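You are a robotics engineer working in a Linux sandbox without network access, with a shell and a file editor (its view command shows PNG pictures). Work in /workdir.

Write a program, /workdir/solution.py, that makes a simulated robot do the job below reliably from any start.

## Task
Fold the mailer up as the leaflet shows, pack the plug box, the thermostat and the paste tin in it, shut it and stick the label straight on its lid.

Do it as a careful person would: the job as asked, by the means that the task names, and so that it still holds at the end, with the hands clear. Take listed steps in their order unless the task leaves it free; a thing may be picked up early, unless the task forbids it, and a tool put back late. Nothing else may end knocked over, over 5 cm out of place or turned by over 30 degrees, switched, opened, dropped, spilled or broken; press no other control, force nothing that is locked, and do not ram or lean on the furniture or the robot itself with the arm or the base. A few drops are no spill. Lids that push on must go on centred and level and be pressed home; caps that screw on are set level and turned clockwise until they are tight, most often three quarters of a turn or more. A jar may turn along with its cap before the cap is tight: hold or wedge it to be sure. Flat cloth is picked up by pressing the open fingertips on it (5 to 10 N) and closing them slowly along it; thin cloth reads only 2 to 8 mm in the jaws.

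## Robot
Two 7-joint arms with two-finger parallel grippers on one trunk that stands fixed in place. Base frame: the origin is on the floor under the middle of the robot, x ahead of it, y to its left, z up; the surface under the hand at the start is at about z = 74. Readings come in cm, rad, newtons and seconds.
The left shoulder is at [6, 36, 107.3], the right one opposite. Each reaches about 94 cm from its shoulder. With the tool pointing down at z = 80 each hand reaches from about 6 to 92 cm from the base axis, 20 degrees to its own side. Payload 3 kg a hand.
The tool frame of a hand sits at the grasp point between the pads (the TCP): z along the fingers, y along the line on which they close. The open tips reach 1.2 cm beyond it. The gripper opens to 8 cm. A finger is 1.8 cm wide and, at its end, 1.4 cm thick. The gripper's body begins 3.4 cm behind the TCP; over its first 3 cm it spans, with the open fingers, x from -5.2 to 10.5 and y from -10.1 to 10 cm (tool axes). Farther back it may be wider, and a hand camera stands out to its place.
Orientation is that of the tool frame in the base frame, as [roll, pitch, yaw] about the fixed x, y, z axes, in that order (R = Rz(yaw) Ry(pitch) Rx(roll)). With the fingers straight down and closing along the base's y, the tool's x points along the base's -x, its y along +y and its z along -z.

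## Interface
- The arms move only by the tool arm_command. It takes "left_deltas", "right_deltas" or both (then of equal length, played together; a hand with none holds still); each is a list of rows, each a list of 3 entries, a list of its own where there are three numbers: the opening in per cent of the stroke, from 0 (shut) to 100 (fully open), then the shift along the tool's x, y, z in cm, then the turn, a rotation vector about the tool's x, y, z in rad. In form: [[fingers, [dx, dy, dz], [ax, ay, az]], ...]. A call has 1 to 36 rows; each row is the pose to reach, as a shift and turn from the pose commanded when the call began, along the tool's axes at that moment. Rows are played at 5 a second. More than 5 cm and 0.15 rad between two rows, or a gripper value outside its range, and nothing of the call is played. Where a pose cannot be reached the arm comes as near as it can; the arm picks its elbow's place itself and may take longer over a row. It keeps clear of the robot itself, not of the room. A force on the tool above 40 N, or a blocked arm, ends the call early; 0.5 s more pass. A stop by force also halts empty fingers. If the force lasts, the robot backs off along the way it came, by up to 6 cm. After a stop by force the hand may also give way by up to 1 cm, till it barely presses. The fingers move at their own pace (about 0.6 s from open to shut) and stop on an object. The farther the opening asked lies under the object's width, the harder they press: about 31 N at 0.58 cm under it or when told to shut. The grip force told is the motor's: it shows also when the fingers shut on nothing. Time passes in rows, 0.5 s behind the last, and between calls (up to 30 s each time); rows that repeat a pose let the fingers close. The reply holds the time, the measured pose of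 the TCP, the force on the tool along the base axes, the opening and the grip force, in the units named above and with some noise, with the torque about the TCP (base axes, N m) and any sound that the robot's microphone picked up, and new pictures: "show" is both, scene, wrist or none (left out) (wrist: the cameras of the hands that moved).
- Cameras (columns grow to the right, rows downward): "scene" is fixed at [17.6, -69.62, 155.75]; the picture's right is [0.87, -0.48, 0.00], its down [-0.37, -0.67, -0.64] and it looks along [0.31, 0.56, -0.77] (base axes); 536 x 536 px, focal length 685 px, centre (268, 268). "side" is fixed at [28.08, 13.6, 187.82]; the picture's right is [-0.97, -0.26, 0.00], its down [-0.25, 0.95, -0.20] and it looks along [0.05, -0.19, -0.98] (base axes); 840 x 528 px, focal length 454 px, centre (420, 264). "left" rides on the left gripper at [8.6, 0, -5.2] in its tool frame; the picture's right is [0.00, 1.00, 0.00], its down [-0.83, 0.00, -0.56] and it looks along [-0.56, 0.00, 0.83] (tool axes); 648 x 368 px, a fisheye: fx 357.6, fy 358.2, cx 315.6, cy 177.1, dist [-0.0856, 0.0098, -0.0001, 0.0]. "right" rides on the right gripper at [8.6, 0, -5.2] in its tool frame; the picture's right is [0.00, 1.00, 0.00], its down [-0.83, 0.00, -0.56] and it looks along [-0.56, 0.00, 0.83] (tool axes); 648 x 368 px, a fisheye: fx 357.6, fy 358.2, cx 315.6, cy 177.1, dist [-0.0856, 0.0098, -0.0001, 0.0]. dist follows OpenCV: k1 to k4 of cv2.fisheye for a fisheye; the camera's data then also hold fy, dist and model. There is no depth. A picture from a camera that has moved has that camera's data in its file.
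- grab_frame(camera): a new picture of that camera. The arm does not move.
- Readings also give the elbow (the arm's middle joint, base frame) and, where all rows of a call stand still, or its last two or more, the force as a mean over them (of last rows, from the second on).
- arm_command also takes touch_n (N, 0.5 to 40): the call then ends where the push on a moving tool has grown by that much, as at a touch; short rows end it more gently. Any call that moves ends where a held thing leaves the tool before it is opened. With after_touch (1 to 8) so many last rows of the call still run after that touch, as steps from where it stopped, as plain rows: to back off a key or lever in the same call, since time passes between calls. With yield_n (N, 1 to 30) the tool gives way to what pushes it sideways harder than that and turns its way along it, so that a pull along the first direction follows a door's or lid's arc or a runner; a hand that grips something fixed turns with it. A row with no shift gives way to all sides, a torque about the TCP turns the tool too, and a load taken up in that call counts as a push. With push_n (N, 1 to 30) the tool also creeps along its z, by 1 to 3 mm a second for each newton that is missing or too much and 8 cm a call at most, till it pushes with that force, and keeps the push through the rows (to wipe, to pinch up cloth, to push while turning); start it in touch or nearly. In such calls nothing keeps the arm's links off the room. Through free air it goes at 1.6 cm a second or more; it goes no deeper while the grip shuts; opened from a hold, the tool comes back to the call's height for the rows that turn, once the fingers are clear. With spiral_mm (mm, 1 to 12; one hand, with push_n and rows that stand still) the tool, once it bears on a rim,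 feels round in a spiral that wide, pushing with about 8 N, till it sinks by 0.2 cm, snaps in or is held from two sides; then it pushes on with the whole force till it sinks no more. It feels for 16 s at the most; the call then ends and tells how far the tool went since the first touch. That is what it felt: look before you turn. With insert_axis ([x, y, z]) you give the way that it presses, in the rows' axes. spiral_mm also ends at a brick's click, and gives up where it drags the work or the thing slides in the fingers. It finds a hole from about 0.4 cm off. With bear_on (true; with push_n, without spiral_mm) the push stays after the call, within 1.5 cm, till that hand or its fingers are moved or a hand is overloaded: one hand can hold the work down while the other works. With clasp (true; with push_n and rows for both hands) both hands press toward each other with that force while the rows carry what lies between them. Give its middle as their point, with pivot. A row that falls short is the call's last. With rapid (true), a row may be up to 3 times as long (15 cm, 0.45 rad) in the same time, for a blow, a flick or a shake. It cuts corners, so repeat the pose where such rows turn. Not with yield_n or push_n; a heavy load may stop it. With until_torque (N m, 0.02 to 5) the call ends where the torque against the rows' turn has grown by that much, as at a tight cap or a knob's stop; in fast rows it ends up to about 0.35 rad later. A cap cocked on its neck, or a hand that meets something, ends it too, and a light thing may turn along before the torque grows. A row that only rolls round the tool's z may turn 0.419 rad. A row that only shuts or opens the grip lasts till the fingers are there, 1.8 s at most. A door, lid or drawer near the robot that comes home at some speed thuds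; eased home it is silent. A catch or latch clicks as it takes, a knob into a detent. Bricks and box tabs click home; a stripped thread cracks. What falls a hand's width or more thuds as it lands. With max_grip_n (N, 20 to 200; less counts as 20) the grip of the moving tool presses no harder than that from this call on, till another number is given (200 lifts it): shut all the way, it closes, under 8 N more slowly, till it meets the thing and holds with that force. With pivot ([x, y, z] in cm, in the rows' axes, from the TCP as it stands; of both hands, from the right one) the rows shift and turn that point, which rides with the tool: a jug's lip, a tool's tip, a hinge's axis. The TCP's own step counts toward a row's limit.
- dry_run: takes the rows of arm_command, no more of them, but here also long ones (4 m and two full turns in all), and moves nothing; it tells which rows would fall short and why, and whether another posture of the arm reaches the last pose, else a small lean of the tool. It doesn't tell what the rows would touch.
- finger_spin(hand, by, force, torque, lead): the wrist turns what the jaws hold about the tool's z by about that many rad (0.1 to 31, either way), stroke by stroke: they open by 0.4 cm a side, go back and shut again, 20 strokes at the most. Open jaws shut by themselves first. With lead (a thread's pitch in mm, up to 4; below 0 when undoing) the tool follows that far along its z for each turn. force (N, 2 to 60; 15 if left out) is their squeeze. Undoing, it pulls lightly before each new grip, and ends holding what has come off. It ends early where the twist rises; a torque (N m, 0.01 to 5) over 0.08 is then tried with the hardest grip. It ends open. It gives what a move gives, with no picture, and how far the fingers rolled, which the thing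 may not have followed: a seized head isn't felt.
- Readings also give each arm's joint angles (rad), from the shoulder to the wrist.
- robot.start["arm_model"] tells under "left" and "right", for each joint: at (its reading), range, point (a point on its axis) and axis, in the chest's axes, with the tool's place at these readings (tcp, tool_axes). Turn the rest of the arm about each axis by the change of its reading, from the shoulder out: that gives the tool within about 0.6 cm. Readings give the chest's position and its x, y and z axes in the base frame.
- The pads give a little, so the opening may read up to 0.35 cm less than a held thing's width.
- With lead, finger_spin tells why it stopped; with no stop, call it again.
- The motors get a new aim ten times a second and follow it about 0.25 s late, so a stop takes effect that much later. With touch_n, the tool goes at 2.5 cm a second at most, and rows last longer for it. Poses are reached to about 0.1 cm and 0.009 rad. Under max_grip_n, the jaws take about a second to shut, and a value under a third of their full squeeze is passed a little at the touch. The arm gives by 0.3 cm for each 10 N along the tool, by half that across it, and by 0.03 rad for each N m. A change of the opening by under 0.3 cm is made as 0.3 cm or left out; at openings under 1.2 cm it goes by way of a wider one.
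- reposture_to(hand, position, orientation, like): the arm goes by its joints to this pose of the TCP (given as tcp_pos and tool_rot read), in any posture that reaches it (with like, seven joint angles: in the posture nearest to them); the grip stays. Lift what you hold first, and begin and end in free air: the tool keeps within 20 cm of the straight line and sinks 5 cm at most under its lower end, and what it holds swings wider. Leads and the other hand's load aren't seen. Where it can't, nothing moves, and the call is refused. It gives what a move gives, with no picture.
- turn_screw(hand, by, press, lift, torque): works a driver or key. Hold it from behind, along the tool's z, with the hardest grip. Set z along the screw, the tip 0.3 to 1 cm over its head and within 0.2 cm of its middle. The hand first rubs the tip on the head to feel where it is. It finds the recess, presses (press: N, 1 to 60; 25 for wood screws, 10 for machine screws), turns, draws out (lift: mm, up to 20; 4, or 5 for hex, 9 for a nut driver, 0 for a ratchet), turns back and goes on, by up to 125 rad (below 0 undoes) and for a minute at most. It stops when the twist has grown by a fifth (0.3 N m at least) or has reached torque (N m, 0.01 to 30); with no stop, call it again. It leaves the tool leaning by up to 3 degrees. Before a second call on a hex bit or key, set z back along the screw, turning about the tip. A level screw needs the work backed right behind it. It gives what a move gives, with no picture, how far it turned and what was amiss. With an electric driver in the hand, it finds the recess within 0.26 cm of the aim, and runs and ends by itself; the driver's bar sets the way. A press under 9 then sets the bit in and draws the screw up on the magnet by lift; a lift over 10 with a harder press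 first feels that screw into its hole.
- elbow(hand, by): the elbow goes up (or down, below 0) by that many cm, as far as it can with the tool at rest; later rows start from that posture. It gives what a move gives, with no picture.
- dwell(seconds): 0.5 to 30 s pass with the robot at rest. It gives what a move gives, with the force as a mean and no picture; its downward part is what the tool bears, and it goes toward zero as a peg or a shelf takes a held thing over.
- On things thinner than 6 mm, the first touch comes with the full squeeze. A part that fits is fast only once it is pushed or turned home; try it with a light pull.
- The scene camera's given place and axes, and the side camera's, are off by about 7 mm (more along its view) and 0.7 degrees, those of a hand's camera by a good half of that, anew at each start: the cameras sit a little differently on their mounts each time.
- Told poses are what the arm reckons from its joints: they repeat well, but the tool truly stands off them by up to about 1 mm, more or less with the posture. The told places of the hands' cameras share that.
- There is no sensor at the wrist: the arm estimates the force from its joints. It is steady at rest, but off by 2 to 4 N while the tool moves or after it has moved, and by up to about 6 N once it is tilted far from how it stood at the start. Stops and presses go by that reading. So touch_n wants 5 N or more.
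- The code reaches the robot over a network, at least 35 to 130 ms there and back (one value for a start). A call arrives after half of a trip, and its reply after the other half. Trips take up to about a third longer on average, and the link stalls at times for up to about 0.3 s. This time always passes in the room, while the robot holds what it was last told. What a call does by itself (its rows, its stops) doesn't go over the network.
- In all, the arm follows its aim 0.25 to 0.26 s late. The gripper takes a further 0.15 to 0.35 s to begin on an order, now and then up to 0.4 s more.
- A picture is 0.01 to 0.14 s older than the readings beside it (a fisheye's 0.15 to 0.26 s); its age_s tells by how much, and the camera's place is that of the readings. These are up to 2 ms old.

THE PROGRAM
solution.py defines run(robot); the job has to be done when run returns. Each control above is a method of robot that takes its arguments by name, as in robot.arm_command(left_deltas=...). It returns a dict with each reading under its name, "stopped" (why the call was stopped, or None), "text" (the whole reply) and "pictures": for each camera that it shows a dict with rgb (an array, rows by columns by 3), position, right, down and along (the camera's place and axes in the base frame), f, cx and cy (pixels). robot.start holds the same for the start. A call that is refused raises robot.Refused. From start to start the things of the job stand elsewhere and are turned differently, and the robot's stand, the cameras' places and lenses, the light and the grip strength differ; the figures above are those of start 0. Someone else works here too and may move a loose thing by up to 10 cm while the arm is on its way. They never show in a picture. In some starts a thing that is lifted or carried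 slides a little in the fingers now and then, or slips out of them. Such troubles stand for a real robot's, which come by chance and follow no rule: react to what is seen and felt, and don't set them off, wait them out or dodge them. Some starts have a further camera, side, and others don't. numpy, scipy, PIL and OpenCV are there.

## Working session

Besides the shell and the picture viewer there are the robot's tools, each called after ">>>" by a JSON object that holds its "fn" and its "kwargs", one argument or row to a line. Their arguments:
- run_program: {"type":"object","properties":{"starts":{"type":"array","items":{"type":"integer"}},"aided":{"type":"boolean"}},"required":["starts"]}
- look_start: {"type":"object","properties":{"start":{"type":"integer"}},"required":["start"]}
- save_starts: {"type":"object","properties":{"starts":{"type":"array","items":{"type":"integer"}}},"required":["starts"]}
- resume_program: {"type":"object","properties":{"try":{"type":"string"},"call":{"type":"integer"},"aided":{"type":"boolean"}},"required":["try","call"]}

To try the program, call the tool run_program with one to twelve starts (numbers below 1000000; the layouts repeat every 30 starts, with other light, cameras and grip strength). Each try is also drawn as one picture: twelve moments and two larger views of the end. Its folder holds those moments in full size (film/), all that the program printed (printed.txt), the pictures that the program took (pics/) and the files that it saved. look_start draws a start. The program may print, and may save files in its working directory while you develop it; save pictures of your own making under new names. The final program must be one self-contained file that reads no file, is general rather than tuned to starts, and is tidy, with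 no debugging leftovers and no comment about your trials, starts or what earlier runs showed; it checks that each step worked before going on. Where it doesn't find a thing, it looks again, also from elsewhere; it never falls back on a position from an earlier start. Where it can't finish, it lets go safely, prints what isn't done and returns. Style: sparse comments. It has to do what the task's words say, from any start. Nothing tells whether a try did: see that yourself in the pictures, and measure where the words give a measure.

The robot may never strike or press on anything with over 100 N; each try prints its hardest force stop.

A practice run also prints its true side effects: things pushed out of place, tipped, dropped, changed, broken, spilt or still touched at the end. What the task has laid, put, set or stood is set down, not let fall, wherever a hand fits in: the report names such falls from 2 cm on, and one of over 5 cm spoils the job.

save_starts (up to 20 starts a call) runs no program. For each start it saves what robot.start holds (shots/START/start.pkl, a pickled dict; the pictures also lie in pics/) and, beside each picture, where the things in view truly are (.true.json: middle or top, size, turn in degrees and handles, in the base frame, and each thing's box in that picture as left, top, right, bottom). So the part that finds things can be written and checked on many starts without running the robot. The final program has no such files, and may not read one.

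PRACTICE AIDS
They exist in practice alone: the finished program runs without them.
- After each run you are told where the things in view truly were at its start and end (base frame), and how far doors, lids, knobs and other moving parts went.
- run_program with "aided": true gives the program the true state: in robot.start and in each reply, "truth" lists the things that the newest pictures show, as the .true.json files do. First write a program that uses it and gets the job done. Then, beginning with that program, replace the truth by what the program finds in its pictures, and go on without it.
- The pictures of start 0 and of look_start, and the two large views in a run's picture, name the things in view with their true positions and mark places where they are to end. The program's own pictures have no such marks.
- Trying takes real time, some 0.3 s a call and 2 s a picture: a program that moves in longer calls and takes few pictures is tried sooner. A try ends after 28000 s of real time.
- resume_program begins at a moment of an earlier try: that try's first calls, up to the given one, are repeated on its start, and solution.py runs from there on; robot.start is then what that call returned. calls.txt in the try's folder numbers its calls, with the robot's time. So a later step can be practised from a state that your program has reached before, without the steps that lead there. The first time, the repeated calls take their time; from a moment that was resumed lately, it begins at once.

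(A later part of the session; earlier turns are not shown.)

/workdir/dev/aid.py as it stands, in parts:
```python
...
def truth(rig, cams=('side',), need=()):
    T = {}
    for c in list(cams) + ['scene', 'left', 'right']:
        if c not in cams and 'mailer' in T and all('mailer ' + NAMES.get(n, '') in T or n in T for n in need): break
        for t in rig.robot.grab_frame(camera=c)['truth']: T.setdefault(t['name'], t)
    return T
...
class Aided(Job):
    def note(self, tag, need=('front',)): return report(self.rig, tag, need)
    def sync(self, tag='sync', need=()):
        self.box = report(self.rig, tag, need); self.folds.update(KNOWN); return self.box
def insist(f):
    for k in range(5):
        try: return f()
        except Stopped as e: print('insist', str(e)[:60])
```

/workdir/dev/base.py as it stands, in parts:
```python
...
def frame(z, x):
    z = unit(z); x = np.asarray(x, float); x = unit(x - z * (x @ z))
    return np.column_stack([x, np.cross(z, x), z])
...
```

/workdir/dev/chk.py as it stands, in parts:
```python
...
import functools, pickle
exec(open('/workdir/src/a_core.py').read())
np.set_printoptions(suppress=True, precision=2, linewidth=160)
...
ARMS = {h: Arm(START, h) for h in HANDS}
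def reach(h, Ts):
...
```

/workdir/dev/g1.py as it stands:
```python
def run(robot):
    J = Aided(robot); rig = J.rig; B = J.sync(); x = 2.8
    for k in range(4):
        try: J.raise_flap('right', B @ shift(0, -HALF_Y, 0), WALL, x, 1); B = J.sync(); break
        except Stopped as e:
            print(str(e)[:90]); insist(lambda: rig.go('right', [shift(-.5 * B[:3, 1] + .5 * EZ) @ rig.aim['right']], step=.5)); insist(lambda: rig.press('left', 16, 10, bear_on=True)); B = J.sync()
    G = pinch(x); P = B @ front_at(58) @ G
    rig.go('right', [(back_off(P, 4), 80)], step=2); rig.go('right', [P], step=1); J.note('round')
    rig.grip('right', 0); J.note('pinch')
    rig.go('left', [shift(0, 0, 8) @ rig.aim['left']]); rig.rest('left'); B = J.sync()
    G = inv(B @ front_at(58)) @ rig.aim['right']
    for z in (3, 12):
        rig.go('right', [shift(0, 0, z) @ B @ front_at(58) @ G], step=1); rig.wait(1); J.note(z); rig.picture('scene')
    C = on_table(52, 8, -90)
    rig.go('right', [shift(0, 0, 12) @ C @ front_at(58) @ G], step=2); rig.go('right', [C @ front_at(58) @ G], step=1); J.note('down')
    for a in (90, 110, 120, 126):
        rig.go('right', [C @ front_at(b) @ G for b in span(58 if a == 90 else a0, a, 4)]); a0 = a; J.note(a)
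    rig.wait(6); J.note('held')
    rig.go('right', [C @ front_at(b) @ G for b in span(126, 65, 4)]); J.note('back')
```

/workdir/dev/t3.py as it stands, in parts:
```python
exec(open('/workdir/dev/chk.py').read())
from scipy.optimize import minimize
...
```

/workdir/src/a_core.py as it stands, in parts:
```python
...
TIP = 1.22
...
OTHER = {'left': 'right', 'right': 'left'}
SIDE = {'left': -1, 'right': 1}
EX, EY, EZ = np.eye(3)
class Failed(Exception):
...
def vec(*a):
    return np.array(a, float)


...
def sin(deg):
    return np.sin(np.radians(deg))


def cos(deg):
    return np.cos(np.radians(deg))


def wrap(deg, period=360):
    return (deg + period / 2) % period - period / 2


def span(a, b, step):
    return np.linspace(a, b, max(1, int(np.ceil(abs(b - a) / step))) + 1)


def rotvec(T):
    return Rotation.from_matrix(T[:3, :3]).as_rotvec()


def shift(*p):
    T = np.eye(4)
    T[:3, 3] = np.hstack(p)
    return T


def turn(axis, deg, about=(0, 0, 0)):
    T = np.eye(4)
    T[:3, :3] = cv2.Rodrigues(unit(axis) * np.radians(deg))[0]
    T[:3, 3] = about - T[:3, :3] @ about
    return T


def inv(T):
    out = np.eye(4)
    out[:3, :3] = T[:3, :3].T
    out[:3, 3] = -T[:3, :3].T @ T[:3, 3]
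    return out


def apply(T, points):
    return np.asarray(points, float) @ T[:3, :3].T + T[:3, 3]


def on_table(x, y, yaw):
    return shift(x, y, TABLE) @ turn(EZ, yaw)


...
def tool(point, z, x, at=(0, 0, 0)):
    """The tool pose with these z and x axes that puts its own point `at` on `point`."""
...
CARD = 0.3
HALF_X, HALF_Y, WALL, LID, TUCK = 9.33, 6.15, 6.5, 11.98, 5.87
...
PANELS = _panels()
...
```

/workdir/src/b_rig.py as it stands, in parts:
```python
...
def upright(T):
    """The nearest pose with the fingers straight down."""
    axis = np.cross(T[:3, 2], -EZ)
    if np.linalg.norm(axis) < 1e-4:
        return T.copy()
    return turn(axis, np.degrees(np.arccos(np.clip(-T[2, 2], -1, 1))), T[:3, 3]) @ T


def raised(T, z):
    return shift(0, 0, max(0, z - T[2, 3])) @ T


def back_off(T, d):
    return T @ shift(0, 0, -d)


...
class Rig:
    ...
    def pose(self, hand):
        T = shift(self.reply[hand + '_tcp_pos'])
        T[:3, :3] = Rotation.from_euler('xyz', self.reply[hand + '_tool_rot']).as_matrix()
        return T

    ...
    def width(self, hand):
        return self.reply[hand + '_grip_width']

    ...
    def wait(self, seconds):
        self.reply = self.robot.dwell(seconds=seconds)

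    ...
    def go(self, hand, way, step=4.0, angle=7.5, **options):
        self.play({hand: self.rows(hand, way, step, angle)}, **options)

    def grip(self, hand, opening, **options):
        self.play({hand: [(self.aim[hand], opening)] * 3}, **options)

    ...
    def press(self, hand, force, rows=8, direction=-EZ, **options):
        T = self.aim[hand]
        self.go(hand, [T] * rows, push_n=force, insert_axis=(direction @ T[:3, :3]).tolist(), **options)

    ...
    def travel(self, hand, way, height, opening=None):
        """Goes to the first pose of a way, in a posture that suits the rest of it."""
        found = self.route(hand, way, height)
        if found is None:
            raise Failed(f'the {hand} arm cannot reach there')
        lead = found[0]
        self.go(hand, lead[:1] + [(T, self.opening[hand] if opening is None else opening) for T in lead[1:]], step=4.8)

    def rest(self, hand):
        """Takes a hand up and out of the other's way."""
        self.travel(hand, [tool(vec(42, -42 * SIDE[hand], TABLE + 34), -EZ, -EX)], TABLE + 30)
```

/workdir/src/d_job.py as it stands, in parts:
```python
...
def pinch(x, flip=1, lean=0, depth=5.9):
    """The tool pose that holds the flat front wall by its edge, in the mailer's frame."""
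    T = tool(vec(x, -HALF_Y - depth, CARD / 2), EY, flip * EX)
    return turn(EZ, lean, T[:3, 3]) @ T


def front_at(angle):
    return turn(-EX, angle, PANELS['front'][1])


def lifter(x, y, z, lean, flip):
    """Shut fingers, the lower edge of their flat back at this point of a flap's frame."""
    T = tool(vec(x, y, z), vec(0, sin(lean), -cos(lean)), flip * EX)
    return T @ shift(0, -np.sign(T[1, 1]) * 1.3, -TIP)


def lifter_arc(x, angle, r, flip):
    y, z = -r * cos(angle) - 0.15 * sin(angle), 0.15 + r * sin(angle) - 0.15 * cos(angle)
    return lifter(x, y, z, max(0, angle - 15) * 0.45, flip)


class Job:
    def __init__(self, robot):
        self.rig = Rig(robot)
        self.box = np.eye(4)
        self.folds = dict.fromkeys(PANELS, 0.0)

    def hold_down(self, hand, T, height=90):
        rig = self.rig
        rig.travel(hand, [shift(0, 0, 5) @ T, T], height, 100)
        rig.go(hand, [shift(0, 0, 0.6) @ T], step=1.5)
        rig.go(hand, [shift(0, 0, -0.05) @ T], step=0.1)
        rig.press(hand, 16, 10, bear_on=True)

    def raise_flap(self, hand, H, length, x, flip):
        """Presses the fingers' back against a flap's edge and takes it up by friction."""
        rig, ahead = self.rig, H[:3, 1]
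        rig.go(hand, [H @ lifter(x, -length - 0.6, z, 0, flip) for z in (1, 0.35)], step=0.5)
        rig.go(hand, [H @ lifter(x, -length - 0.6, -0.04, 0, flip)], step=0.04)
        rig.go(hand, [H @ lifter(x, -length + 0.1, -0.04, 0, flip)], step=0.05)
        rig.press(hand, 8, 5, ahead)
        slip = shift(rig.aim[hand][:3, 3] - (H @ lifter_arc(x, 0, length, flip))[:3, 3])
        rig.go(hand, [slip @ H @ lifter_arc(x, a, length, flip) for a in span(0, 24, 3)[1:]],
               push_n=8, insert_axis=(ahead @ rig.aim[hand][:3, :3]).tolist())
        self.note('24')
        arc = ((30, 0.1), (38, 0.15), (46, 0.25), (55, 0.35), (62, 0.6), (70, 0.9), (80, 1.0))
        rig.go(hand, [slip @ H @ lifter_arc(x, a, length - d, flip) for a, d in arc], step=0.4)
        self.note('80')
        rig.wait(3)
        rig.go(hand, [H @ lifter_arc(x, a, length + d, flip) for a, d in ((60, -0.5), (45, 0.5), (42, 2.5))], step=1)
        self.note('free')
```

```bash
cd /workdir; python - <<'E'
s=open('src/d_job.py').read()
a=s.index('def lifter_arc'); b=s.index('class Job')
s=s[:a]+s[b:]
a=s.index('    def raise_flap')
s=s[:a]+'''    def raise_flap(self, hand, H, length, x, flip):
        """Presses the fingers' back against a flap's edge and takes it up by friction.

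        A first low lift leaves the edge off the table, so that the second one holds it higher on the fingers."""
        rig, ahead = self.rig, H[:3, 1]

        def at(y, z, lean=0):
            return H @ lifter(x, y, z, lean, flip)

        def lift(first, last, leaning):
            rig.press(hand, 8, 5, ahead)
            y, z = apply(inv(H) @ rig.aim[hand] @ inv(lifter(0, 0, 0, 0, flip)), (0, 0, 0))[1:]
            way = [at(y + length * (cos(first) - cos(a)), z + length * (sin(a) - sin(first)), leaning * (a - first))
                   for a in span(first, last, 3)[1:]]
            rig.go(hand, way + way[-1:] * 15, push_n=8, insert_axis=(ahead @ rig.aim[hand][:3, :3]).tolist())

        rig.go(hand, [at(-length - 0.6, z) for z in (1, 0.35)], step=0.5)
        rig.go(hand, [at(-length - 0.6, -0.04)], step=0.04)
        rig.go(hand, [at(-length + 0.1, -0.04)], step=0.05)
        lift(0, 27, 0)
        self.note('first')
        rig.go(hand, [at(-length - 0.6, 2.5), at(-length - 0.6, 0.6)], step=0.5)
        rig.go(hand, [at(-length - 0.6, 0.2), at(-length + 0.15, 0.2)], step=0.1)
        self.note('rest')
        lift(8, 47, 0.4)
        self.note('second')
        rig.go(hand, [at(-3.5, 4.4, 20), at(-2.2, 4.9, 25), at(-1.0, 5.2, 28)], step=0.4)
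        self.note('80')
        rig.wait(3)
        rig.go(hand, [at(-3.5, 4.6, 20), at(-7, 4.8, 15), at(-8, 7, 15)], step=1)
        self.note('free')
'''
s=s.replace('''    T = tool(vec(x, y, z), vec(0, sin(lean), -cos(lean)), flip * EX)
    return T @ shift(0, -np.sign(T[1, 1]) * 1.3, -TIP)''','''    T = tool(vec(x, y, z), vec(0, sin(lean), -cos(lean)), flip * EX)
    return T @ shift(0, -np.sign(T[1, 1]) * 1.3, -TIP)''')
open('src/d_job.py','w').write(s)
s=open('dev/g1.py').read()
s=s.replace("    G = pinch(x);","    assert J.folds['front'] > 25\n    G = pinch(x);")
open('dev/g1.py','w').write(s)
E
./mk g1
```

```text
(no output)
```

>>> {"fn": "resume_program", "kwargs": {
  "try": "022_start15",
  "call": 45,
  "aided": true
}}

```text
start 15: the program ran to its end; ended at 156 s after 51 calls; force stops 0; side effects: order box front is still touched; picture: runs/029_start15/film.png
truly, at the start (base frame, cm): mailer middle [54.0, -5.3, 74.1], turned -83.0 degrees; plug box middle [47.8, 32.7, 74.9], turned -22.0 degrees; mailer inside top [54.4, -5.3, 74.3], turned -83.0 degrees; thermostat middle [82.0, 23.6, 76.2], turned 160.0 degrees; paste tin middle [58.5, 25.8, 75.2], turned 167.0 degrees; label middle [64.7, -35.7, 81.5], turned -121.0 degrees; label feeder middle [66.9, -37.0, 77.7], turned -121.0 degrees; mailer left inner wall middle [51.6, 14.3, 74.1], turned to 0.0 degrees (shut 90.0, open 0.0); mailer right inner wall middle [56.4, -24.9, 74.1], turned to 0.0 degrees (shut 90.0, open 0.0); mailer right wall top middle [56.0, -21.4, 74.1], turned to 0.0 degrees (shut 90.0, open 0.0); mailer right outer wall middle [55.5, -17.8, 74.1], turned to 0.0 degrees (shut 90.0, open 0.0); mailer right back ear middle [64.6, -15.9,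 74.1], turned to 0.0 degrees (shut 90.0, open 0.0); mailer left wall top middle [52.1, 10.8, 74.1], turned to 0.0 degrees (shut 90.0, open 0.0); mailer left outer wall middle [52.5, 7.2, 74.1], turned to 0.0 degrees (shut 90.0, open 0.0); mailer right front ear middle [46.2, -18.1, 74.1], turned to -0.0 degrees (shut 90.0, open 0.0); mailer right lid wing middle [73.9, -13.6, 74.1], turned to 0.0 degrees (shut 90.0, open 0.0)
truly, at the end (base frame, cm): mailer middle [52.0, 8.1, 75.0], turned -90.0 degrees; plug box middle [44.0, 54.0, 74.9], turned 0.0 degrees; mailer inside top [52.3, 8.1, 75.2], turned -90.0 degrees; thermostat middle [64.1, 54.0, 76.2], turned 160.0 degrees; paste tin middle [64.0, 21.6, 75.2], turned 172.0 degrees; label middle [64.7, -35.7, 81.5], turned -121.0 degrees; mailer front wall middle [44.5, 8.1, 77.1], turned to 72.2 degrees (shut 90.0, open 0.0); mailer right front ear middle [44.5, -3.7, 77.0], turned to -0.2 degrees (shut 90.0, open 0.0); mailer right outer wall middle [51.9, -4.5, 75.0], turned to 1.0 degrees (shut 90.0, open 0.0); mailer left front ear middle [44.6, 19.8, 77.0], turned to 0.0 degrees (shut 90.0, open 0.0); mailer right wall top middle [51.9, -8.1, 75.1], turned to -0.0 degrees (shut 90.0, open 0.0); mailer left outer wall middle [52.0, 20.7, 75.0], turned to 0.0 degrees (shut 90.0, open 0.0); mailer back wall middle [61.3, 8.0, 76.3], turned to 0.4 degrees (shut 90.0, open 0.0); mailer right inner wall middle [51.8, -11.7, 75.1], turned to -0.0 degrees (shut 90.0, open 0.0); mailer right back ear middle [61.1, -3.7, 76.3], turned to 0.0 degrees (shut 90.0, open 0.0); mailer left wall top middle [52.0, 24.2, 75.1], turned to -0.0 degrees (shut 90.0, open 0.0)
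truly, parts that move: mailer left inner wall turns from 90 (shut) to 0 (open) degrees: 0 at the start, 0 to 0 on the way, 0 at the end; mailer right inner wall turns from 90 (shut) to 0 (open) degrees: 0 at the start, 0 to 0 on the way, -0 at the end; mailer right wall top turns from 90 (shut) to 0 (open) degrees: 0 at the start, 0 to 0 on the way, -0 at the end; mailer right outer wall turns from 90 (shut) to 0 (open) degrees: 0 at the start, 0 to 1 on the way, 1 at the end; mailer right back ear turns from 90 (shut) to 0 (open) degrees: 0 at the start, 0 to 0 on the way, 0 at the end; mailer left wall top turns from 90 (shut) to 0 (open) degrees: 0 at the start, 0 to 0 on the way, -0 at the end; mailer left outer wall turns from 90 (shut) to 0 (open) degrees: 0 at the start, 0 to 0.1 on the way, 0 at the end; mailer right front ear turns from 90 (shut) to 0 (open) degrees: -0 at the start, -0.2 to -0 on the way, -0.2 at the end
sync: box [54.1 -5.4] -83.1 z-0.05 t0 | | l [-1.09  1.55  1.7 ] F[-2 -5 15] w7.98 | r [  2.78 -14.72   1.3 ] F[-2 -2  2] w0.00
first: box [54.5 -5.4] -82.5 z-0.05 t0 |front=24 | l [-1.09  1.52  1.7 ] F[ 0  2 16] w7.99 | r [  2.69 -13.36   3.92] F[ 1 -8  1] w0.00
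rest: box [54.5 -5.4] -82.5 z-0.05 t0 |front=8 | l [-1.09  1.52  1.7 ] F[ 0  2 16] w7.99 | r [  2.52 -13.9    1.58] F[-1 -3  0] w0.00
second: box [54.5 -5.4] -82.0 z-0.05 t0 |front=44 | l [-1.03  1.55  1.7 ] F[ 1  2 16] w7.98 | r [  2.52 -12.31   5.  ] F[ 0 -8  0] w0.00
80: box [54.5 -5.4] -82.0 z-0.05 t0 |front=76 | l [-1.03  1.54  1.7 ] F[ 2  3 16] w7.98 | r [ 2.56 -9.26  5.83] F[-3 -6  1] w0.00
free: box [54.5 -5.4] -82.0 z-0.05 t0 |front=41 | l [-1.03  1.54  1.7 ] F[ 1  1 17] w7.98 | r [  2.43 -16.09   7.81] F[-1 -1  1] w0.00
sync: box [54.5 -5.4] -82.0 z-0.05 t0 |front=41 | l [-1.03  1.54  1.7 ] F[ 1  1 17] w7.98 | r [  2.43 -16.09   7.81] F[-1 -1  1] w0.00
round: box [54.5 -5.4] -82.0 z-0.05 t0 |front=41 | l [-1.03  1.54  1.7 ] F[ 1  0 17] w7.98 | r [ 2.84 -9.18  5.13] F[-2  0  2] w6.40
pinch: box [54.5 -5.4] -82.0 z-0.05 t0 |front=58 | l [-1.04  1.54  1.7 ] F[ 1  1 17] w7.98 | r [ 2.87 -9.24  5.21] F[-1 -3  2] w0.26
sync: box [54.8 -5.4] -82.0 z0.05 t0 |front=57 | r [ 2.81 -9.46  5.17] F[-2 -1  1] w0.26
3: box [54.7 -5.4] -81.9 z2.25 t7 |front=50 back=2 | r [ 2.84 -9.33  8.14] F[-2 -1  0] w0.26
12: box [54.2 -5.4] -82.0 z9.75 t21 |front=37 | r [ 2.91 -8.87 17.16] F[-2 -1  0] w0.26
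down: box [52.1  8.1] -90.6 z0.85 t7 |front=64 back=2 | r [ 2.94 -9.39  5.19] F[-1 -2  4] w0.26
90: box [52.2  8.1] -90.3 z0.85 t6 |front=94 back=2 | r [ 2.9  -6.38  6.22] F[ 0 -2  2] w0.28
110: box [52.1  8.1] -90.0 z0.85 t6 |front=114 back=2 LBE=9 | r [ 2.89 -4.26  5.97] F[ 0 -2  1] w0.28
120: box [52.2  8.1] -90.0 z0.75 t6 |front=124 back=2 LBE=8 | r [ 2.89 -3.29  5.59] F[ 1 -4  2] w0.28
126: box [52.2  8.1] -90.0 z0.85 t6 |front=130 back=2 LBE=8 | r [ 2.89 -2.75  5.28] F[ 1 -2  2] w0.26
held: box [52.2  8.1] -90.0 z0.85 t6 |front=130 back=2 LBE=8 | r [ 2.9  -2.76  5.25] F[ 1 -2  2] w0.26
back: box [52.   8.1] -90.3 z0.85 t8 |front=72 | r [ 2.92 -8.73  5.61] F[-1 -1  4] w0.26
```

```bash
cd /workdir; python - <<'E'
s=open('src/d_job.py').read()
s=s.replace('''class Job:
''','''ITEMS = {'thermostat': (2.2, 5.1), 'paste tin': (1.8, 4.85), 'plug box': (1.7, 4.5)}


class Job:
''')
s+='''
    def pick(self, name, hand, height):
        """Takes an item from the table and returns the tool's pose in the item's frame."""
        rig = self.rig
        for _ in range(4):
            item = self.find_item(name)
            G = item @ tool(vec(0, 0, height), -EZ, -EX)
            rig.travel(hand, [back_off(G, 7), G], 90, 100)
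            try:
                rig.go(hand, [G], step=0.5, touch_n=12)
                rig.grip(hand, 0)
            except Stopped:
                pass
            if abs(rig.width(hand) - ITEMS[name][1]) < 0.3:
                return inv(item) @ G
            rig.grip(hand, 100)
            rig.go(hand, [back_off(G, 7)])
        raise Failed(f'could not take the {name}')

    def park(self, name, x, y):
        rig = self.rig
        grasp = self.pick(name, 'left', ITEMS[name][0])
        P = on_table(x, y, 0) @ shift(0, 0, 0.1) @ grasp
        rig.go('left', [back_off(rig.aim['left'], 8), back_off(P, 8), back_off(P, 1)])
        rig.go('left', [P], step=0.3)
        rig.grip('left', 100)
        rig.go('left', [back_off(P, 8)])
'''
open('src/d_job.py','w').write(s)
E
cat >> dev/aid.py <<'E'
def _find_item(self, name):
    t = truth(self.rig, ('side',), [name])[name]
    return on_table(*t['centre'][:2], wrap(t['yaw'], 180) if name == 'plug box' else 0)
Aided.find_item = _find_item
E
cat > dev/g1.py <<'E'

def run(robot):
    J = Aided(robot); rig = J.rig
    for name, x in (('thermostat', 66), ('paste tin', 57), ('plug box', 46)): J.park(name, x, 54)
    B = J.sync(); x = 2.8; H = B @ shift(0, -HALF_Y, 0)
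    rig.travel('right', [H @ lifter(x, -7.1, 4, 0, 1)], 90, 0)
    J.hold_down('left', H @ tool(vec(-1, 8.2, CARD), vec(0, -sin(20), -cos(20)), EY, at=(.9, 0, TIP)))
    for k in range(4):
        try: J.raise_flap('right', B @ shift(0, -HALF_Y, 0), WALL, x, 1); B = J.sync(); break
        except Stopped as e:
            print(str(e)[:90]); insist(lambda: rig.go('right', [shift(-.5 * B[:3, 1] + .5 * EZ) @ rig.aim['right']], step=.5)); insist(lambda: rig.press('left', 16, 10, bear_on=True)); B = J.sync()
    assert J.folds['front'] > 25
    G = pinch(x); P = B @ front_at(58) @ G
    rig.go('right', [(back_off(P, 4), 80)], step=2); rig.go('right', [P], step=1)
    rig.grip('right', 0); J.note('pinch')
    rig.go('left', [shift(0, 0, 8) @ rig.aim['left']]); rig.rest('left'); B = J.sync()
    rig.go('right', [B @ front_at(b) @ G for b in span(58, 126, 4)]); J.note(126)
    rig.wait(6)
    rig.go('right', [B @ front_at(b) @ G for b in span(126, 70, 4)]); J.note('back')
    for z, a in ((3, 62), (11, 55), (11, 50)):
        rig.go('right', [shift(0, 0, z) @ B @ front_at(a) @ G], step=1); rig.wait(1); J.note((z, a), ['front', 'back', 'lid'])
    C = on_table(52, 10, -90)
    rig.go('right', [shift(0, 0, 11) @ C @ front_at(50) @ G], step=2); rig.go('right', [shift(0, 0, 3) @ C @ front_at(62) @ G, C @ front_at(70) @ G], step=1); J.note('down')
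E
./mk g1
```

```text
(no output)
```

>>> {"fn": "run_program", "kwargs": {
  "starts": [15],
  "aided": true
}}

```text
start 15: the program ran to its end; ended at 198 s after 112 calls; force stops 3, the hardest at 40 N; side effects: order box front is still touched; picture: runs/030_start15/film.png
truly, at the start (base frame, cm): mailer middle [54.0, -5.3, 74.1], turned -83.0 degrees; plug box middle [47.8, 32.7, 74.9], turned -22.0 degrees; mailer inside top [54.4, -5.3, 74.3], turned -83.0 degrees; thermostat middle [82.0, 23.6, 76.2], turned 160.0 degrees; paste tin middle [58.5, 25.8, 75.2], turned 167.0 degrees; label middle [64.7, -35.7, 81.5], turned -121.0 degrees; label feeder middle [66.9, -37.0, 77.7], turned -121.0 degrees; mailer left inner wall middle [51.6, 14.3, 74.1], turned to 0.0 degrees (shut 90.0, open 0.0); mailer right inner wall middle [56.4, -24.9, 74.1], turned to 0.0 degrees (shut 90.0, open 0.0); mailer right wall top middle [56.0, -21.4, 74.1], turned to 0.0 degrees (shut 90.0, open 0.0); mailer right outer wall middle [55.5, -17.8, 74.1], turned to 0.0 degrees (shut 90.0, open 0.0); mailer right back ear middle [64.6, -15.9, 74.1], turned to 0.0 degrees (shut 90.0, open 0.0); mailer left wall top middle [52.1, 10.8, 74.1], turned to 0.0 degrees (shut 90.0, open 0.0); mailer left outer wall middle [52.5, 7.2, 74.1], turned to 0.0 degrees (shut 90.0, open 0.0); mailer right front ear middle [46.2, -18.1, 74.1], turned to -0.0 degrees (shut 90.0, open 0.0); mailer right lid wing middle [73.9, -13.6, 74.1], turned to 0.0 degrees (shut 90.0, open 0.0)
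truly, at the end (base frame, cm): mailer middle [52.2, 10.1, 74.2], turned -90.0 degrees; plug box middle [46.0, 54.0, 74.9], turned 0.0 degrees; mailer inside top [52.6, 10.1, 74.3], turned -90.0 degrees; thermostat middle [66.0, 54.0, 76.2], turned 160.0 degrees; paste tin middle [57.0, 54.0, 75.2], turned 167.0 degrees; label middle [64.7, -35.7, 81.5], turned -121.0 degrees; mailer front wall middle [44.9, 10.1, 77.2], turned to 69.1 degrees (shut 90.0, open 0.0); mailer right front ear middle [44.9, -1.6, 77.1], turned to -0.0 degrees (shut 90.0, open 0.0); mailer right outer wall middle [52.1, -2.5, 74.2], turned to 0.2 degrees (shut 90.0, open 0.0); mailer left front ear middle [45.0, 21.8, 77.1], turned to 0.0 degrees (shut 90.0, open 0.0); mailer right wall top middle [52.1, -6.1, 74.2], turned to -0.0 degrees (shut 90.0, open 0.0); mailer left outer wall middle [52.3, 22.7, 74.2], turned to 0.2 degrees (shut 90.0, open 0.0); mailer back wall middle [61.6, 10.0, 74.2], turned to -0.0 degrees (shut 90.0, open 0.0); mailer right inner wall middle [52.1, -9.7, 74.2], turned to -0.0 degrees (shut 90.0, open 0.0); mailer right back ear middle [61.4, -1.7, 74.2], turned to 0.2 degrees (shut 90.0, open 0.0); mailer left wall top middle [52.3, 26.2, 74.2], turned to -0.0 degrees (shut 90.0, open 0.0)
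truly, parts that move: mailer left inner wall turns from 90 (shut) to 0 (open) degrees: 0 at the start, 0 to 0 on the way, 0 at the end; mailer right inner wall turns from 90 (shut) to 0 (open) degrees: 0 at the start, 0 to 0 on the way, -0 at the end; mailer right wall top turns from 90 (shut) to 0 (open) degrees: 0 at the start, 0 to 0 on the way, -0 at the end; mailer right outer wall turns from 90 (shut) to 0 (open) degrees: 0 at the start, 0 to 0.2 on the way, 0.2 at the end; mailer right back ear turns from 90 (shut) to 0 (open) degrees: 0 at the start, 0 to 0.2 on the way, 0.2 at the end; mailer left wall top turns from 90 (shut) to 0 (open) degrees: 0 at the start, 0 to 0 on the way, -0 at the end; mailer left outer wall turns from 90 (shut) to 0 (open) degrees: 0 at the start, 0 to 0.3 on the way, 0.2 at the end; mailer right front ear turns from 90 (shut) to 0 (open) degrees: -0 at the start, -0 to -0 on the way, -0 at the end
ont=3 | l [-1.06  1.57  1.69] F[-1 -1 16] w7.98 | r [  2.67 -11.5    4.21] F[-2 -3  0] w0.00
rest: box [54.3 -5.4] -83.1 z-0.05 t0 |front=3 | l [-1.06  1.57  1.69] F[-1 -1 15] w7.98 | r [  2.66 -14.06   1.41] F[-2  0  0] w0.00
stopped in row 4 (left hand): the force on the tool passed its limit at 40 N (the readings
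sync: box [54.6 -5.4] -82.5 z-0.05 t0 |front=3 | l [-1.    1.43  1.71] F[-4 -6 17] w7.99 | r [  2.44 -14.65   1.79] F[ 0 -1  0] w0.00
stopped in row 2 (left hand): the force on the tool passed its limit at 40 N (the readings
sync: box [54.8 -5.5] -82.5 z-0.05 t0 |front=3 | l [-1.    1.37  1.69] F[-5 -6 16] w7.98 | r [  2.7  -14.56   1.76] F[ 0 -1 -1] w0.00
stopped in row 3 (left hand): the force on the tool passed its limit at 40 N (the readings
sync: box [55.  -5.6] -82.5 z-0.05 t0 |front=4 | l [-1.06  1.34  1.72] F[-3 -5 15] w7.98 | r [  2.67 -14.57   1.75] F[-1  0  1] w0.00
first: box [55.1 -5.6] -82.0 z-0.05 t0 |front=28 | l [-1.   1.4  1.7] F[-1 -2 15] w7.98 | r [  2.66 -13.16   4.  ] F[-2 -8 -1] w0.00
rest: box [55.1 -5.6] -82.0 z-0.05 t0 |front=10 | l [-1.    1.41  1.7 ] F[-1 -2 15] w7.98 | r [  2.61 -13.8    1.54] F[ 0 -5  2] w0.00
second: box [55.2 -5.6] -82.0 z-0.05 t0 |front=45 | l [-1.    1.35  1.69] F[-1 -1 15] w7.98 | r [  2.65 -12.25   4.97] F[ 1 -7 -1] w0.00
80: box [55.2 -5.6] -82.0 z-0.05 t0 |front=78 | l [-0.99  1.35  1.69] F[-1 -2 17] w7.98 | r [ 2.65 -9.13  5.79] F[-1 -5  4] w0.00
free: box [55.2 -5.6] -82.0 z-0.05 t0 |front=42 | l [-0.98  1.36  1.69] F[-1 -1 15] w7.98 | r [  2.6  -15.92   7.78] F[-2 -3 -1] w0.00
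sync: box [55.2 -5.6] -82.0 z-0.05 t0 |front=42 | l [-0.98  1.36  1.69] F[-1 -1 15] w7.98 | r [  2.6  -15.92   7.78] F[-2 -3 -1] w0.00
pinch: box [55.2 -5.6] -82.0 z-0.05 t0 |front=58 | l [-0.98  1.36  1.69] F[-1 -1 15] w7.98 | r [ 2.84 -9.27  5.12] F[-4 -2  0] w0.28
sync: box [55.3 -5.6] -82.0 z0.05 t0 |front=57 | r [ 2.81 -9.28  5.11] F[-3 -2  0] w0.28
126: box [55.5 -5.6] -82.5 z-0.05 t0 |front=125 | r [ 2.81 -2.81  4.95] F[-2 -2  4] w0.28
back: box [55.4 -5.5] -82.0 z0.05 t0 |front=70 | r [ 2.87 -8.21  5.7 ] F[-1 -2  5] w0.28
(3, 62): box [55.4 -5.7] -82.0 z2.35 t5 |front=57 back=0 | r [ 2.71 -8.96  8.31] F[ 0 -1  1] w0.28
(11, 55): box [55.  -5.6] -82.1 z9.05 t17 |front=38 back=-0 | r [ 2.85 -9.27 15.91] F[-2 -2  0] w0.28
(11, 50): box [55.2 -5.7] -82.1 z9.15 t16 |front=34 back=-0 | r [ 2.78 -9.78 15.59] F[-2 -2  0] w0.26
down: box [52.2 10.1] -90.6 z0.05 t0 |front=69 | r [ 2.9  -8.24  5.73] F[ 0 -4  4] w0.26
```

```bash
cd /workdir; wc -l dev/e*.py dev/t*.py; cat dev/e9.py | cut -c1-220; tail -n 12 runs/021*/printed.txt | cut -c1-220; echo; tail -n 14 runs/020*/printed.txt | cut -c1-220; grep -n "" runs/030_start15/calls.txt | tail -28 | cut -d: -f2 | tr '\n' ';'
```

```text
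   17 dev/e1.py
   32 dev/e2.py
   23 dev/e3.py
   29 dev/e4.py
   41 dev/e5.py
   33 dev/e6.py
   32 dev/e7.py
   35 dev/e8.py
   41 dev/e9.py
    5 dev/t1.py
   14 dev/t2.py
   16 dev/t3.py
  318 total
def run(robot):
    np.set_printoptions(suppress=True)
    b = Bot(robot)
    M = true_frame(truth(robot, ['side']))
    def rep(tag):
        st = b.last['stopped']
        T = truth(robot, ['side'])
        if 'mailer left outer wall' not in T: T = truth(robot, ['right', 'left', 'scene'])
        a = [T.get('mailer left ' + n, {}).get('now') for n in ('outer wall', 'wall top', 'inner wall')]
        print(tag, loc(M, b, 'left'), a, T['mailer']['tilt'], T['mailer']['centre'])
        if st: print(st); raise SystemExit
        return a
    def Rt(t): t = np.radians(t); return frame(M.v(np.sin(t), 0, -np.cos(t)), M.v(1, 0, 0))
    lead = np.array([.9, 0, 1.22])
    at = lambda x, h, t=10: (M.p(-x, 0, h) - Rt(t) @ lead, Rt(t), 0)
    def pt(a, r=5.5):
        t = np.interp(a, [100, 180], [55, 5]); a = np.radians(a)
        return at(9.33 + r * np.cos(a) + .15 * np.sin(a), .15 + r * np.sin(a) - .15 * np.cos(a), t)
    rep('now')
    Rh = frame(M.v(-.2, 0, -1), M.v(0, -1, 0))
    b.move(right=[(M.p(0, 0, 6), b.cmd['right'][1]), (M.p(8, -3, 16), Rh, 0), (M.p(13, -8, 16), Rh, 0)])
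    Rh = frame(M.v(0, -.3, -1), M.v(0, -1, 0))
    Rh = frame(M.v(0, .3, -1), M.v(1, 0, 0))
    b.move(right=[(M.p(10, -2, 10), Rh, 100), (M.p(10, -2, 4), Rh, 100)]); 
    Rh = frame(M.v(-.25, 0, -1), M.v(1, 0, 0))
    b.move(right=[(M.p(8.5, 0, 3), Rh, 100), (M.p(8.5, 0, 2.2), Rh, 100)]); b.move(step=.1, right=[(M.p(8.5, 0, 1.7), Rh)])
    b.move(right=[(M.p(8.5, 0, 1.7), Rh)] * 8, opt=dict(push_n=12, bear_on=True, insert_axis=(Rh.T @ [0, 0, -1]).tolist()))
    rep('hold')
    b.move(step=1, left=[pt(40, 9), pt(55, 8.5), pt(65, 7), pt(75, 5.5)]); rep('75')
    back = lambda top: b.move(step=1.5, left=[pt(a) for a in np.arange(top, 69, -10)] + [pt(60, 7), pt(50, 9), pt(35, 12)])
    for top, dw in ((90, 0), (90, 5), (90, 25), (90, 30), (90, 60), (90, 120)):
        b.move(step=1, left=[pt(a) for a in np.arange(80, top + 1, 10)])
        for k in range(int(np.ceil(dw / 30))): robot.dwell(seconds=min(30, dw))
        back(top); rep('%d %d free' % (top, dw))
        b.move(step=1.5, left=[pt(50, 9), pt(60, 7), pt(70)])
    b.move(step=1, left=[pt(a) for a in np.arange(80, 126, 5)]); rep('125')
    b.move(right=[(M.p(10, 0, 8), Rh), (M.p(22, 0, 25), Rh)])
    for a in (140, 150, 160, 170, 176):
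        b.move(step=.5, left=[pt(a)]); rep('to %d' % a)
    back(170); rep('free')
    robot.dwell(seconds=30); rep('later')
Traceback (most recent call last):
  File "solution.py", line 411, in run
    rig.travel('left', [eye(c + vec(-13, 3, 6), c, -EZ)], 95); rig.picture('left')
    ~~~~~~~~~~^^^^^^^^^^^^^^^^^^^^^^^^^^^^^^^^^^^^^^^^^^^^^^^
  File "solution.py", line 365, in travel
    raise Failed(f'the {hand} arm cannot reach there')
<run_path>.Failed: the left arm cannot reach there

STOP stopped in row 7 (left hand): the force on the tool passed its limit at 40 N (the readings [[53.27, 9.52, 79.85]]
90 25 free l [-20.76  -0.02   6.88] F [ 3.  -1.3 -3.8] [48.7, 5.3, 1.0] 0 [55.6, -7.6, 74.1]
90 30 free l [-20.73  -0.02   6.86] F [ 3.6  1.3 -3.6] [48.7, 5.3, 0.9] 0 [55.6, -7.6, 74.1]
90 60 free l [-20.79  -0.04   6.96] F [ 2.7 -0.6 -3.8] [48.5, 5.2, 0.9] 0 [55.6, -7.6, 74.1]
90 120 free l [-20.72  -0.01   6.92] F [ 3.3 -0.2 -3.7] [48.6, 5.2, 0.8] 0 [55.6, -7.7, 74.1]
125 l [-7.81 -0.01  5.16] F [ 0.9 -0.2 -2.6] [83.3, 5.2, 0.8] 0 [55.6, -8.1, 74.2]
to 140 l [-6.66  0.02  4.36] F [-0.7 -1.  -3. ] [98.1, 5.2, 0.7] 0 [55.5, -8.1, 74.2]
to 150 l [-6.01  0.03  4.02] F [-0.1  0.1  1.2] [109.1, 5.1, 0.1] 0 [55.4, -8.1, 74.1]
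to 160 l [-5.25  0.13  3.65] F [3.3 0.6 8. ] [124.8, -2.9, -7.2] 0 [55.4, -8.1, 74.1]
to 170 l [-4.98  0.15  3.09] F [-0.2 -1.8 14.2] [141.0, -11.9, -12.0] 0 [55.1, -7.7, 74.1]
to 176 l [-4.85  0.16  3.13] F [-6.3 -5.8 26. ] [141.7, -9.7, -9.6] 0 [55.1, -7.7, 74.1]
STOP stopped in row 2 (left hand): the force on the tool passed its limit at 40 N (the readings [[54.42, 0.52, 77.2]]
free l [-4.87  0.23  3.2 ] F [1.7 0.5 1.2] [138.1, 0.0, -0.1] 0 [55.1, -8.0, 74.1]
stopped in row 2 (left hand): the force on the tool passed its limit at 40 N (the readings are from after the stop); the commanded pose is now the measured one
85 167.8 s arm_command;86 167.9 s grab_frame;87 172.1 s arm_command;88 172.1 s grab_frame;89 178.7 s dwell;90 182.3 s arm_command;91 182.4 s grab_frame;92 183.6 s arm_command;93 185.2 s dwell;94 185.2 s grab_frame;95 185.3 s grab_frame;96 185.4 s grab_frame;97 185.5 s grab_frame;98 187.7 s arm_command;99 189.2 s dwell;100 189.3 s grab_frame;101 189.4 s grab_frame;102 189.5 s grab_frame;103 189.6 s grab_frame;104 190.4 s arm_command;105 191.9 s dwell;106 192.0 s grab_frame;107 192.1 s grab_frame;108 192.2 s grab_frame;109 192.3 s grab_frame;110 194.7 s arm_command;111 197.4 s arm_command;112 197.5 s grab_frame;
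```

```bash
cd /workdir
cat > dev/s1.py <<'E'
exec(open('/workdir/dev/chk.py').read())
src=open('/workdir/src/d_job.py').read(); exec(src[:src.index('class Job')])
tip=lambda p: turn(-EX,p,PANELS['back'][1])
path=[(0,60),(40,80),(80,95),(100,103),(120,115),(138,128)]
for h,x,flip in (('right',3,1),('left',-3,-1)):
  for lean in (0,20):
    for yaw in (-60,-90,-120):
        out=[]
        for yc in (0,10,20):
            best=0
            for xc in range(36,66,2):
                B=on_table(xc,yc,yaw); G=pinch(x,flip,lean*flip)
                if reach(h,[B@tip(p)@front_at(w-p)@G for p,w in path]) is None: break
                best=xc
            out.append(best)
        print(h,lean,yaw,out)
print(pinch(3,1,20))
E
time python dev/s1.py
```

```text
right 0 -60 [38, 0, 0]
right 0 -90 [46, 40, 0]
right 0 -120 [56, 54, 50]
right 20 -60 [40, 0, 0]
right 20 -90 [0, 46, 40]
right 20 -120 [62, 60, 58]
left 0 -60 [56, 58, 58]
left 0 -90 [46, 0, 0]
left 0 -120 [38, 38, 0]
left 20 -60 [62, 0, 0]
left 20 -90 [0, 0, 0]
left 20 -120 [0, 0, 0]
[[  0.94   0.    -0.34   3.  ]
 [  0.34   0.     0.94 -12.05]
 [  0.    -1.     0.     0.15]
 [  0.     0.     0.     1.  ]]
real	0m5.973s
user	0m5.966s
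sys	0m0.092s
```

```bash
cd /workdir; cat >> src/d_job.py <<'E'

    def take_front(self, hand, x, angle, lean=0):
        """Pinches the top of the front wall, which stands at about that angle."""
        rig = self.rig
        G = pinch(x, SIDE[hand], lean * SIDE[hand])
        P = self.box @ front_at(angle) @ G
        rig.travel(hand, [back_off(P, 4), P], 96, 60)
        rig.go(hand, [P], step=1)
        rig.grip(hand, 0)
        if not 0.12 < rig.width(hand) < 0.5:
            raise Failed('the front wall is not in the fingers')
        self.holder, self.grasp = hand, G

    def front_pose(self, angle, box=None):
        return (self.box if box is None else box) @ front_at(angle) @ self.grasp

    def fold_back(self):
        """Tips the floor right over the back wall, which stays on the table, and brings it down again."""
        rig, hand, other = self.rig, self.holder, OTHER[self.holder]

        def tipped(first, last):
            way = []
            for tip in span(first, last, 4):
                wall = np.interp(tip, (0, 40, 80, 100, 138), (60, 80, 95, 103, 128))
                way.append(self.front_pose(wall - tip, self.box @ turn(-EX, tip, PANELS['back'][1])))
            return way

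        P = self.box @ tool(vec(7 * SIDE[other], 12.1, CARD), vec(0, -sin(20), -cos(20)), EY, at=(0.9, 0, TIP))
        self.hold_down(other, P, opening=0)
        self.note('held', ['back'])
        for a, b in ((0, 30), (30, 60), (60, 98)):
            rig.go(hand, tipped(a, b))
            self.note(b, ['back', 'front'])
        rig.go(other, [back_off(P, 2), shift(12 * SIDE[other] * self.box[:3, 0] + 4 * self.box[:3, 1]) @ back_off(P, 6)], step=2)
        rig.rest(other)
        self.note('alone', ['back', 'front'])
        for a, b in ((98, 120), (120, 138)):
            rig.go(hand, tipped(a, b))
            self.note(b, ['back', 'front'])
        rig.wait(6)
        rig.go(hand, tipped(138, 70))
        self.note(70, ['back', 'front'])
        rig.go(hand, tipped(70, 0))
        self.note(0, ['back', 'front'])
E
python - <<'E'
s=open('/workdir/src/d_job.py').read()
s=s.replace("def hold_down(self, hand, T, height=90):","def hold_down(self, hand, T, opening=100):").replace("[shift(0, 0, 5) @ T, T], height, 100)","[shift(0, 0, 5) @ T, T], 90, opening)")
open('/workdir/src/d_job.py','w').write(s)
E
cat >> dev/aid.py <<'E'
def _regain(self, hand, need=('front',)):
    B = self.sync('resume', need); self.holder = hand; self.grasp = inv(B @ front_at(self.folds['front'])) @ self.rig.pose(hand)
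Aided.regain = _regain
E
cat > dev/g2.py <<'E'

def run(robot):
    J = Aided(robot); rig = J.rig; J.sync()
    if rig.width('right') < 1: rig.grip('right', 60); rig.go('right', [back_off(rig.aim['right'], 4)])
    J.take_front('right', 6.5, 55, 15); J.note('pinch')
    C = on_table(51, 10, -108)
    rig.go('right', [shift(0, 0, .5) @ J.front_pose(60), shift(0, 0, .5) @ J.front_pose(60, C), J.front_pose(60, C)], step=1.5, angle=4); J.box = C; J.note('slid')
    J.fold_back()
E
sed -i 's/s.r\[h + ._grip_width.\] = max(.3, g \* .08)/s.r[h + "_grip_width"] = max(.3, g * .08)/' dev/mock.py; ./mk g2 15; sed -n 78,88p runs/030_start15/calls.txt | tr '\n' ';'
```

```text
78 154.8 s grab_frame;79 156.0 s arm_command;80 157.4 s arm_command;81 159.3 s arm_command;82 159.4 s grab_frame;83 160.4 s arm_command;84 164.6 s arm_command;85 167.8 s arm_command;86 167.9 s grab_frame;87 172.1 s arm_command;88 172.1 s grab_frame;Traceback (most recent call last):
  File "/workdir/dev/mock.py", line 39, in <module>
    S['run'](r); print('mock ok', r.n, 'calls', round(r.t), 's')
    ~~~~~~~~^^^
  File "<string>", line 564, in run
  File "<string>", line 472, in take_front
  File "<string>", line 365, in travel
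Failed: the right arm cannot reach there
```

```bash
cd /workdir; cat > dev/s1.py <<'E'
exec(open('/workdir/dev/chk.py').read())
src=open('/workdir/src/d_job.py').read(); exec(src[:src.index('class Job')])
a=ARMS['right']; print(a.low,a.high); print(ARMS['left'].low,ARMS['left'].high)
B=on_table(54,-5.3,-83)
for lean in (0,15,-15):
    P=B@front_at(55)@pinch(6.5,1,lean); print(lean,P[:3,2],P[:3,0]); print(reach('right',[back_off(P,4),P]), reach('right',[P]), reach('right',[raised(P,96)]))
E
python dev/s1.py
```

```text
[-2.86 -1.73 -2.86  0.1  -2.86 -0.58 -3.65] [2.86 1.73 2.86 3.04 2.86 3.12 2.08]
[-2.86 -1.73 -2.86  0.1  -2.86 -0.58 -3.65] [2.86 1.73 2.86 3.04 2.86 3.12 2.08]
0 [ 0.57  0.07 -0.82] [ 0.12 -0.99  0.  ]Traceback (most recent call last):
  File "/workdir/dev/s1.py", line 6, in <module>
    P=B@front_at(55)@pinch(6.5,1,lean); print(lean,P[:3,2],P[:3,0]); print(reach('right',[back_off(P,4),P]), reach('right',[P]), reach('right',[raised(P,96)]))
                                                                                          ^^^^^^^^
NameError: name 'back_off' is not defined
```

```bash
cd /workdir; sed -i "s#^exec(open('/workdir/src/a_core.py').read())#exec(open('/workdir/src/a_core.py').read()); exec(open('/workdir/src/b_rig.py').read()); _s = open('/workdir/src/d_job.py').read(); exec(_s[:_s.index('class Job')])#" dev/chk.py; sed -i '2d' dev/s1.py; python dev/s1.py
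```

```text
[-2.86 -1.73 -2.86  0.1  -2.86 -0.58 -3.65] [2.86 1.73 2.86 3.04 2.86 3.12 2.08]
[-2.86 -1.73 -2.86  0.1  -2.86 -0.58 -3.65] [2.86 1.73 2.86 3.04 2.86 3.12 2.08]
0 [ 0.57  0.07 -0.82] [ 0.12 -0.99  0.  ]
[[ 0.22  0.23  0.27  2.56 -2.26  0.34  0.99]
 [ 0.21  0.37  0.27  2.47 -2.34  0.38  1.04]] [[ 0.31  0.36  0.18  2.46 -2.35  0.36  1.08]] [[-0.02 -0.19  0.43  2.7  -1.32  0.1   0.03]]
15 [ 0.52  0.32 -0.79] [ 0.27 -0.94 -0.21]
[[-0.61  0.43  0.96  2.56 -2.76  0.33  1.15]
 [-0.5   0.57  0.84  2.47 -2.74  0.39  1.06]] [[-0.5   0.58  0.84  2.47 -2.74  0.4   1.06]] [[ 0.25 -0.12  0.18  2.88 -0.35 -0.29 -0.97]]
-15 [ 0.58 -0.19 -0.79] [-0.03 -0.98  0.21]
[[ 0.36  0.23  0.28  2.57 -1.72  0.58  0.62]
 [ 0.34  0.36  0.24  2.49 -1.84  0.59  0.69]] [[ 0.4   0.35  0.18  2.49 -1.83  0.57  0.69]] [[ 0.23 -0.18  0.36  2.66 -1.15  0.49 -0.01]]
```

```bash
cd /workdir; cat > dev/f4.py <<'E'

import time
def dry(rig, h, Ts, tag=''):
    A = inv(rig.aim[h]); t = time.time()
    try: r = rig.robot.dry_run(**{h + '_deltas': [[rig.opening[h], (A @ T)[:3, 3].tolist(), rotvec(A @ T).tolist()] for T in Ts]})
    except rig.robot.Refused as e: print(tag, 'refused', e); return
    print(tag, '%.1fs' % (time.time() - t), [k for k in r if k not in rig.reply], r['text'][:420])
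def run(robot):
    J = Aided(robot); rig = J.rig; B = J.sync()
    R = rig.aim['right']; L = rig.aim['left']
    dry(rig, 'left', [shift(0, 0, 15) @ upright(R), shift(0, 0, 2) @ upright(R)], 'into other')
    dry(rig, 'left', [L @ turn(EZ, a) for a in (100, 200, 300)], 'spin+')
    dry(rig, 'left', [L @ turn(EZ, -a) for a in (100, 200, 300)], 'spin-')
    dry(rig, 'left', [shift(d, 0, 0) @ L for d in (20, 40, 50, 60)], 'far')
    dry(rig, 'left', [shift(0, 0, -d) @ L for d in (20, 40)], 'table')
    dry(rig, 'left', [shift(-d, -d, 0) @ L for d in (10, 20, 30, 40)], 'trunk')
    P = B @ front_at(55) @ pinch(6.5, 1, 15)
    dry(rig, 'right', [raised(R, 96), upright(raised(P, 96)), raised(P, 90), back_off(P, 4), P], 'pinch')
    G = pinch(6.5, 1, 15)
    for xc, yaw in ((51, -108), (51, -90), (45, -90), (57, -120)):
        C = on_table(xc, 10, yaw)
        dry(rig, 'right', [P] + [C @ turn(-EX, p, PANELS['back'][1]) @ front_at(w - p) @ G for p, w in [(0,60),(40,80),(80,95),(100,103),(120,115),(138,128)]], (xc, yaw))
E
./mk f4
```

```text
(no output)
```

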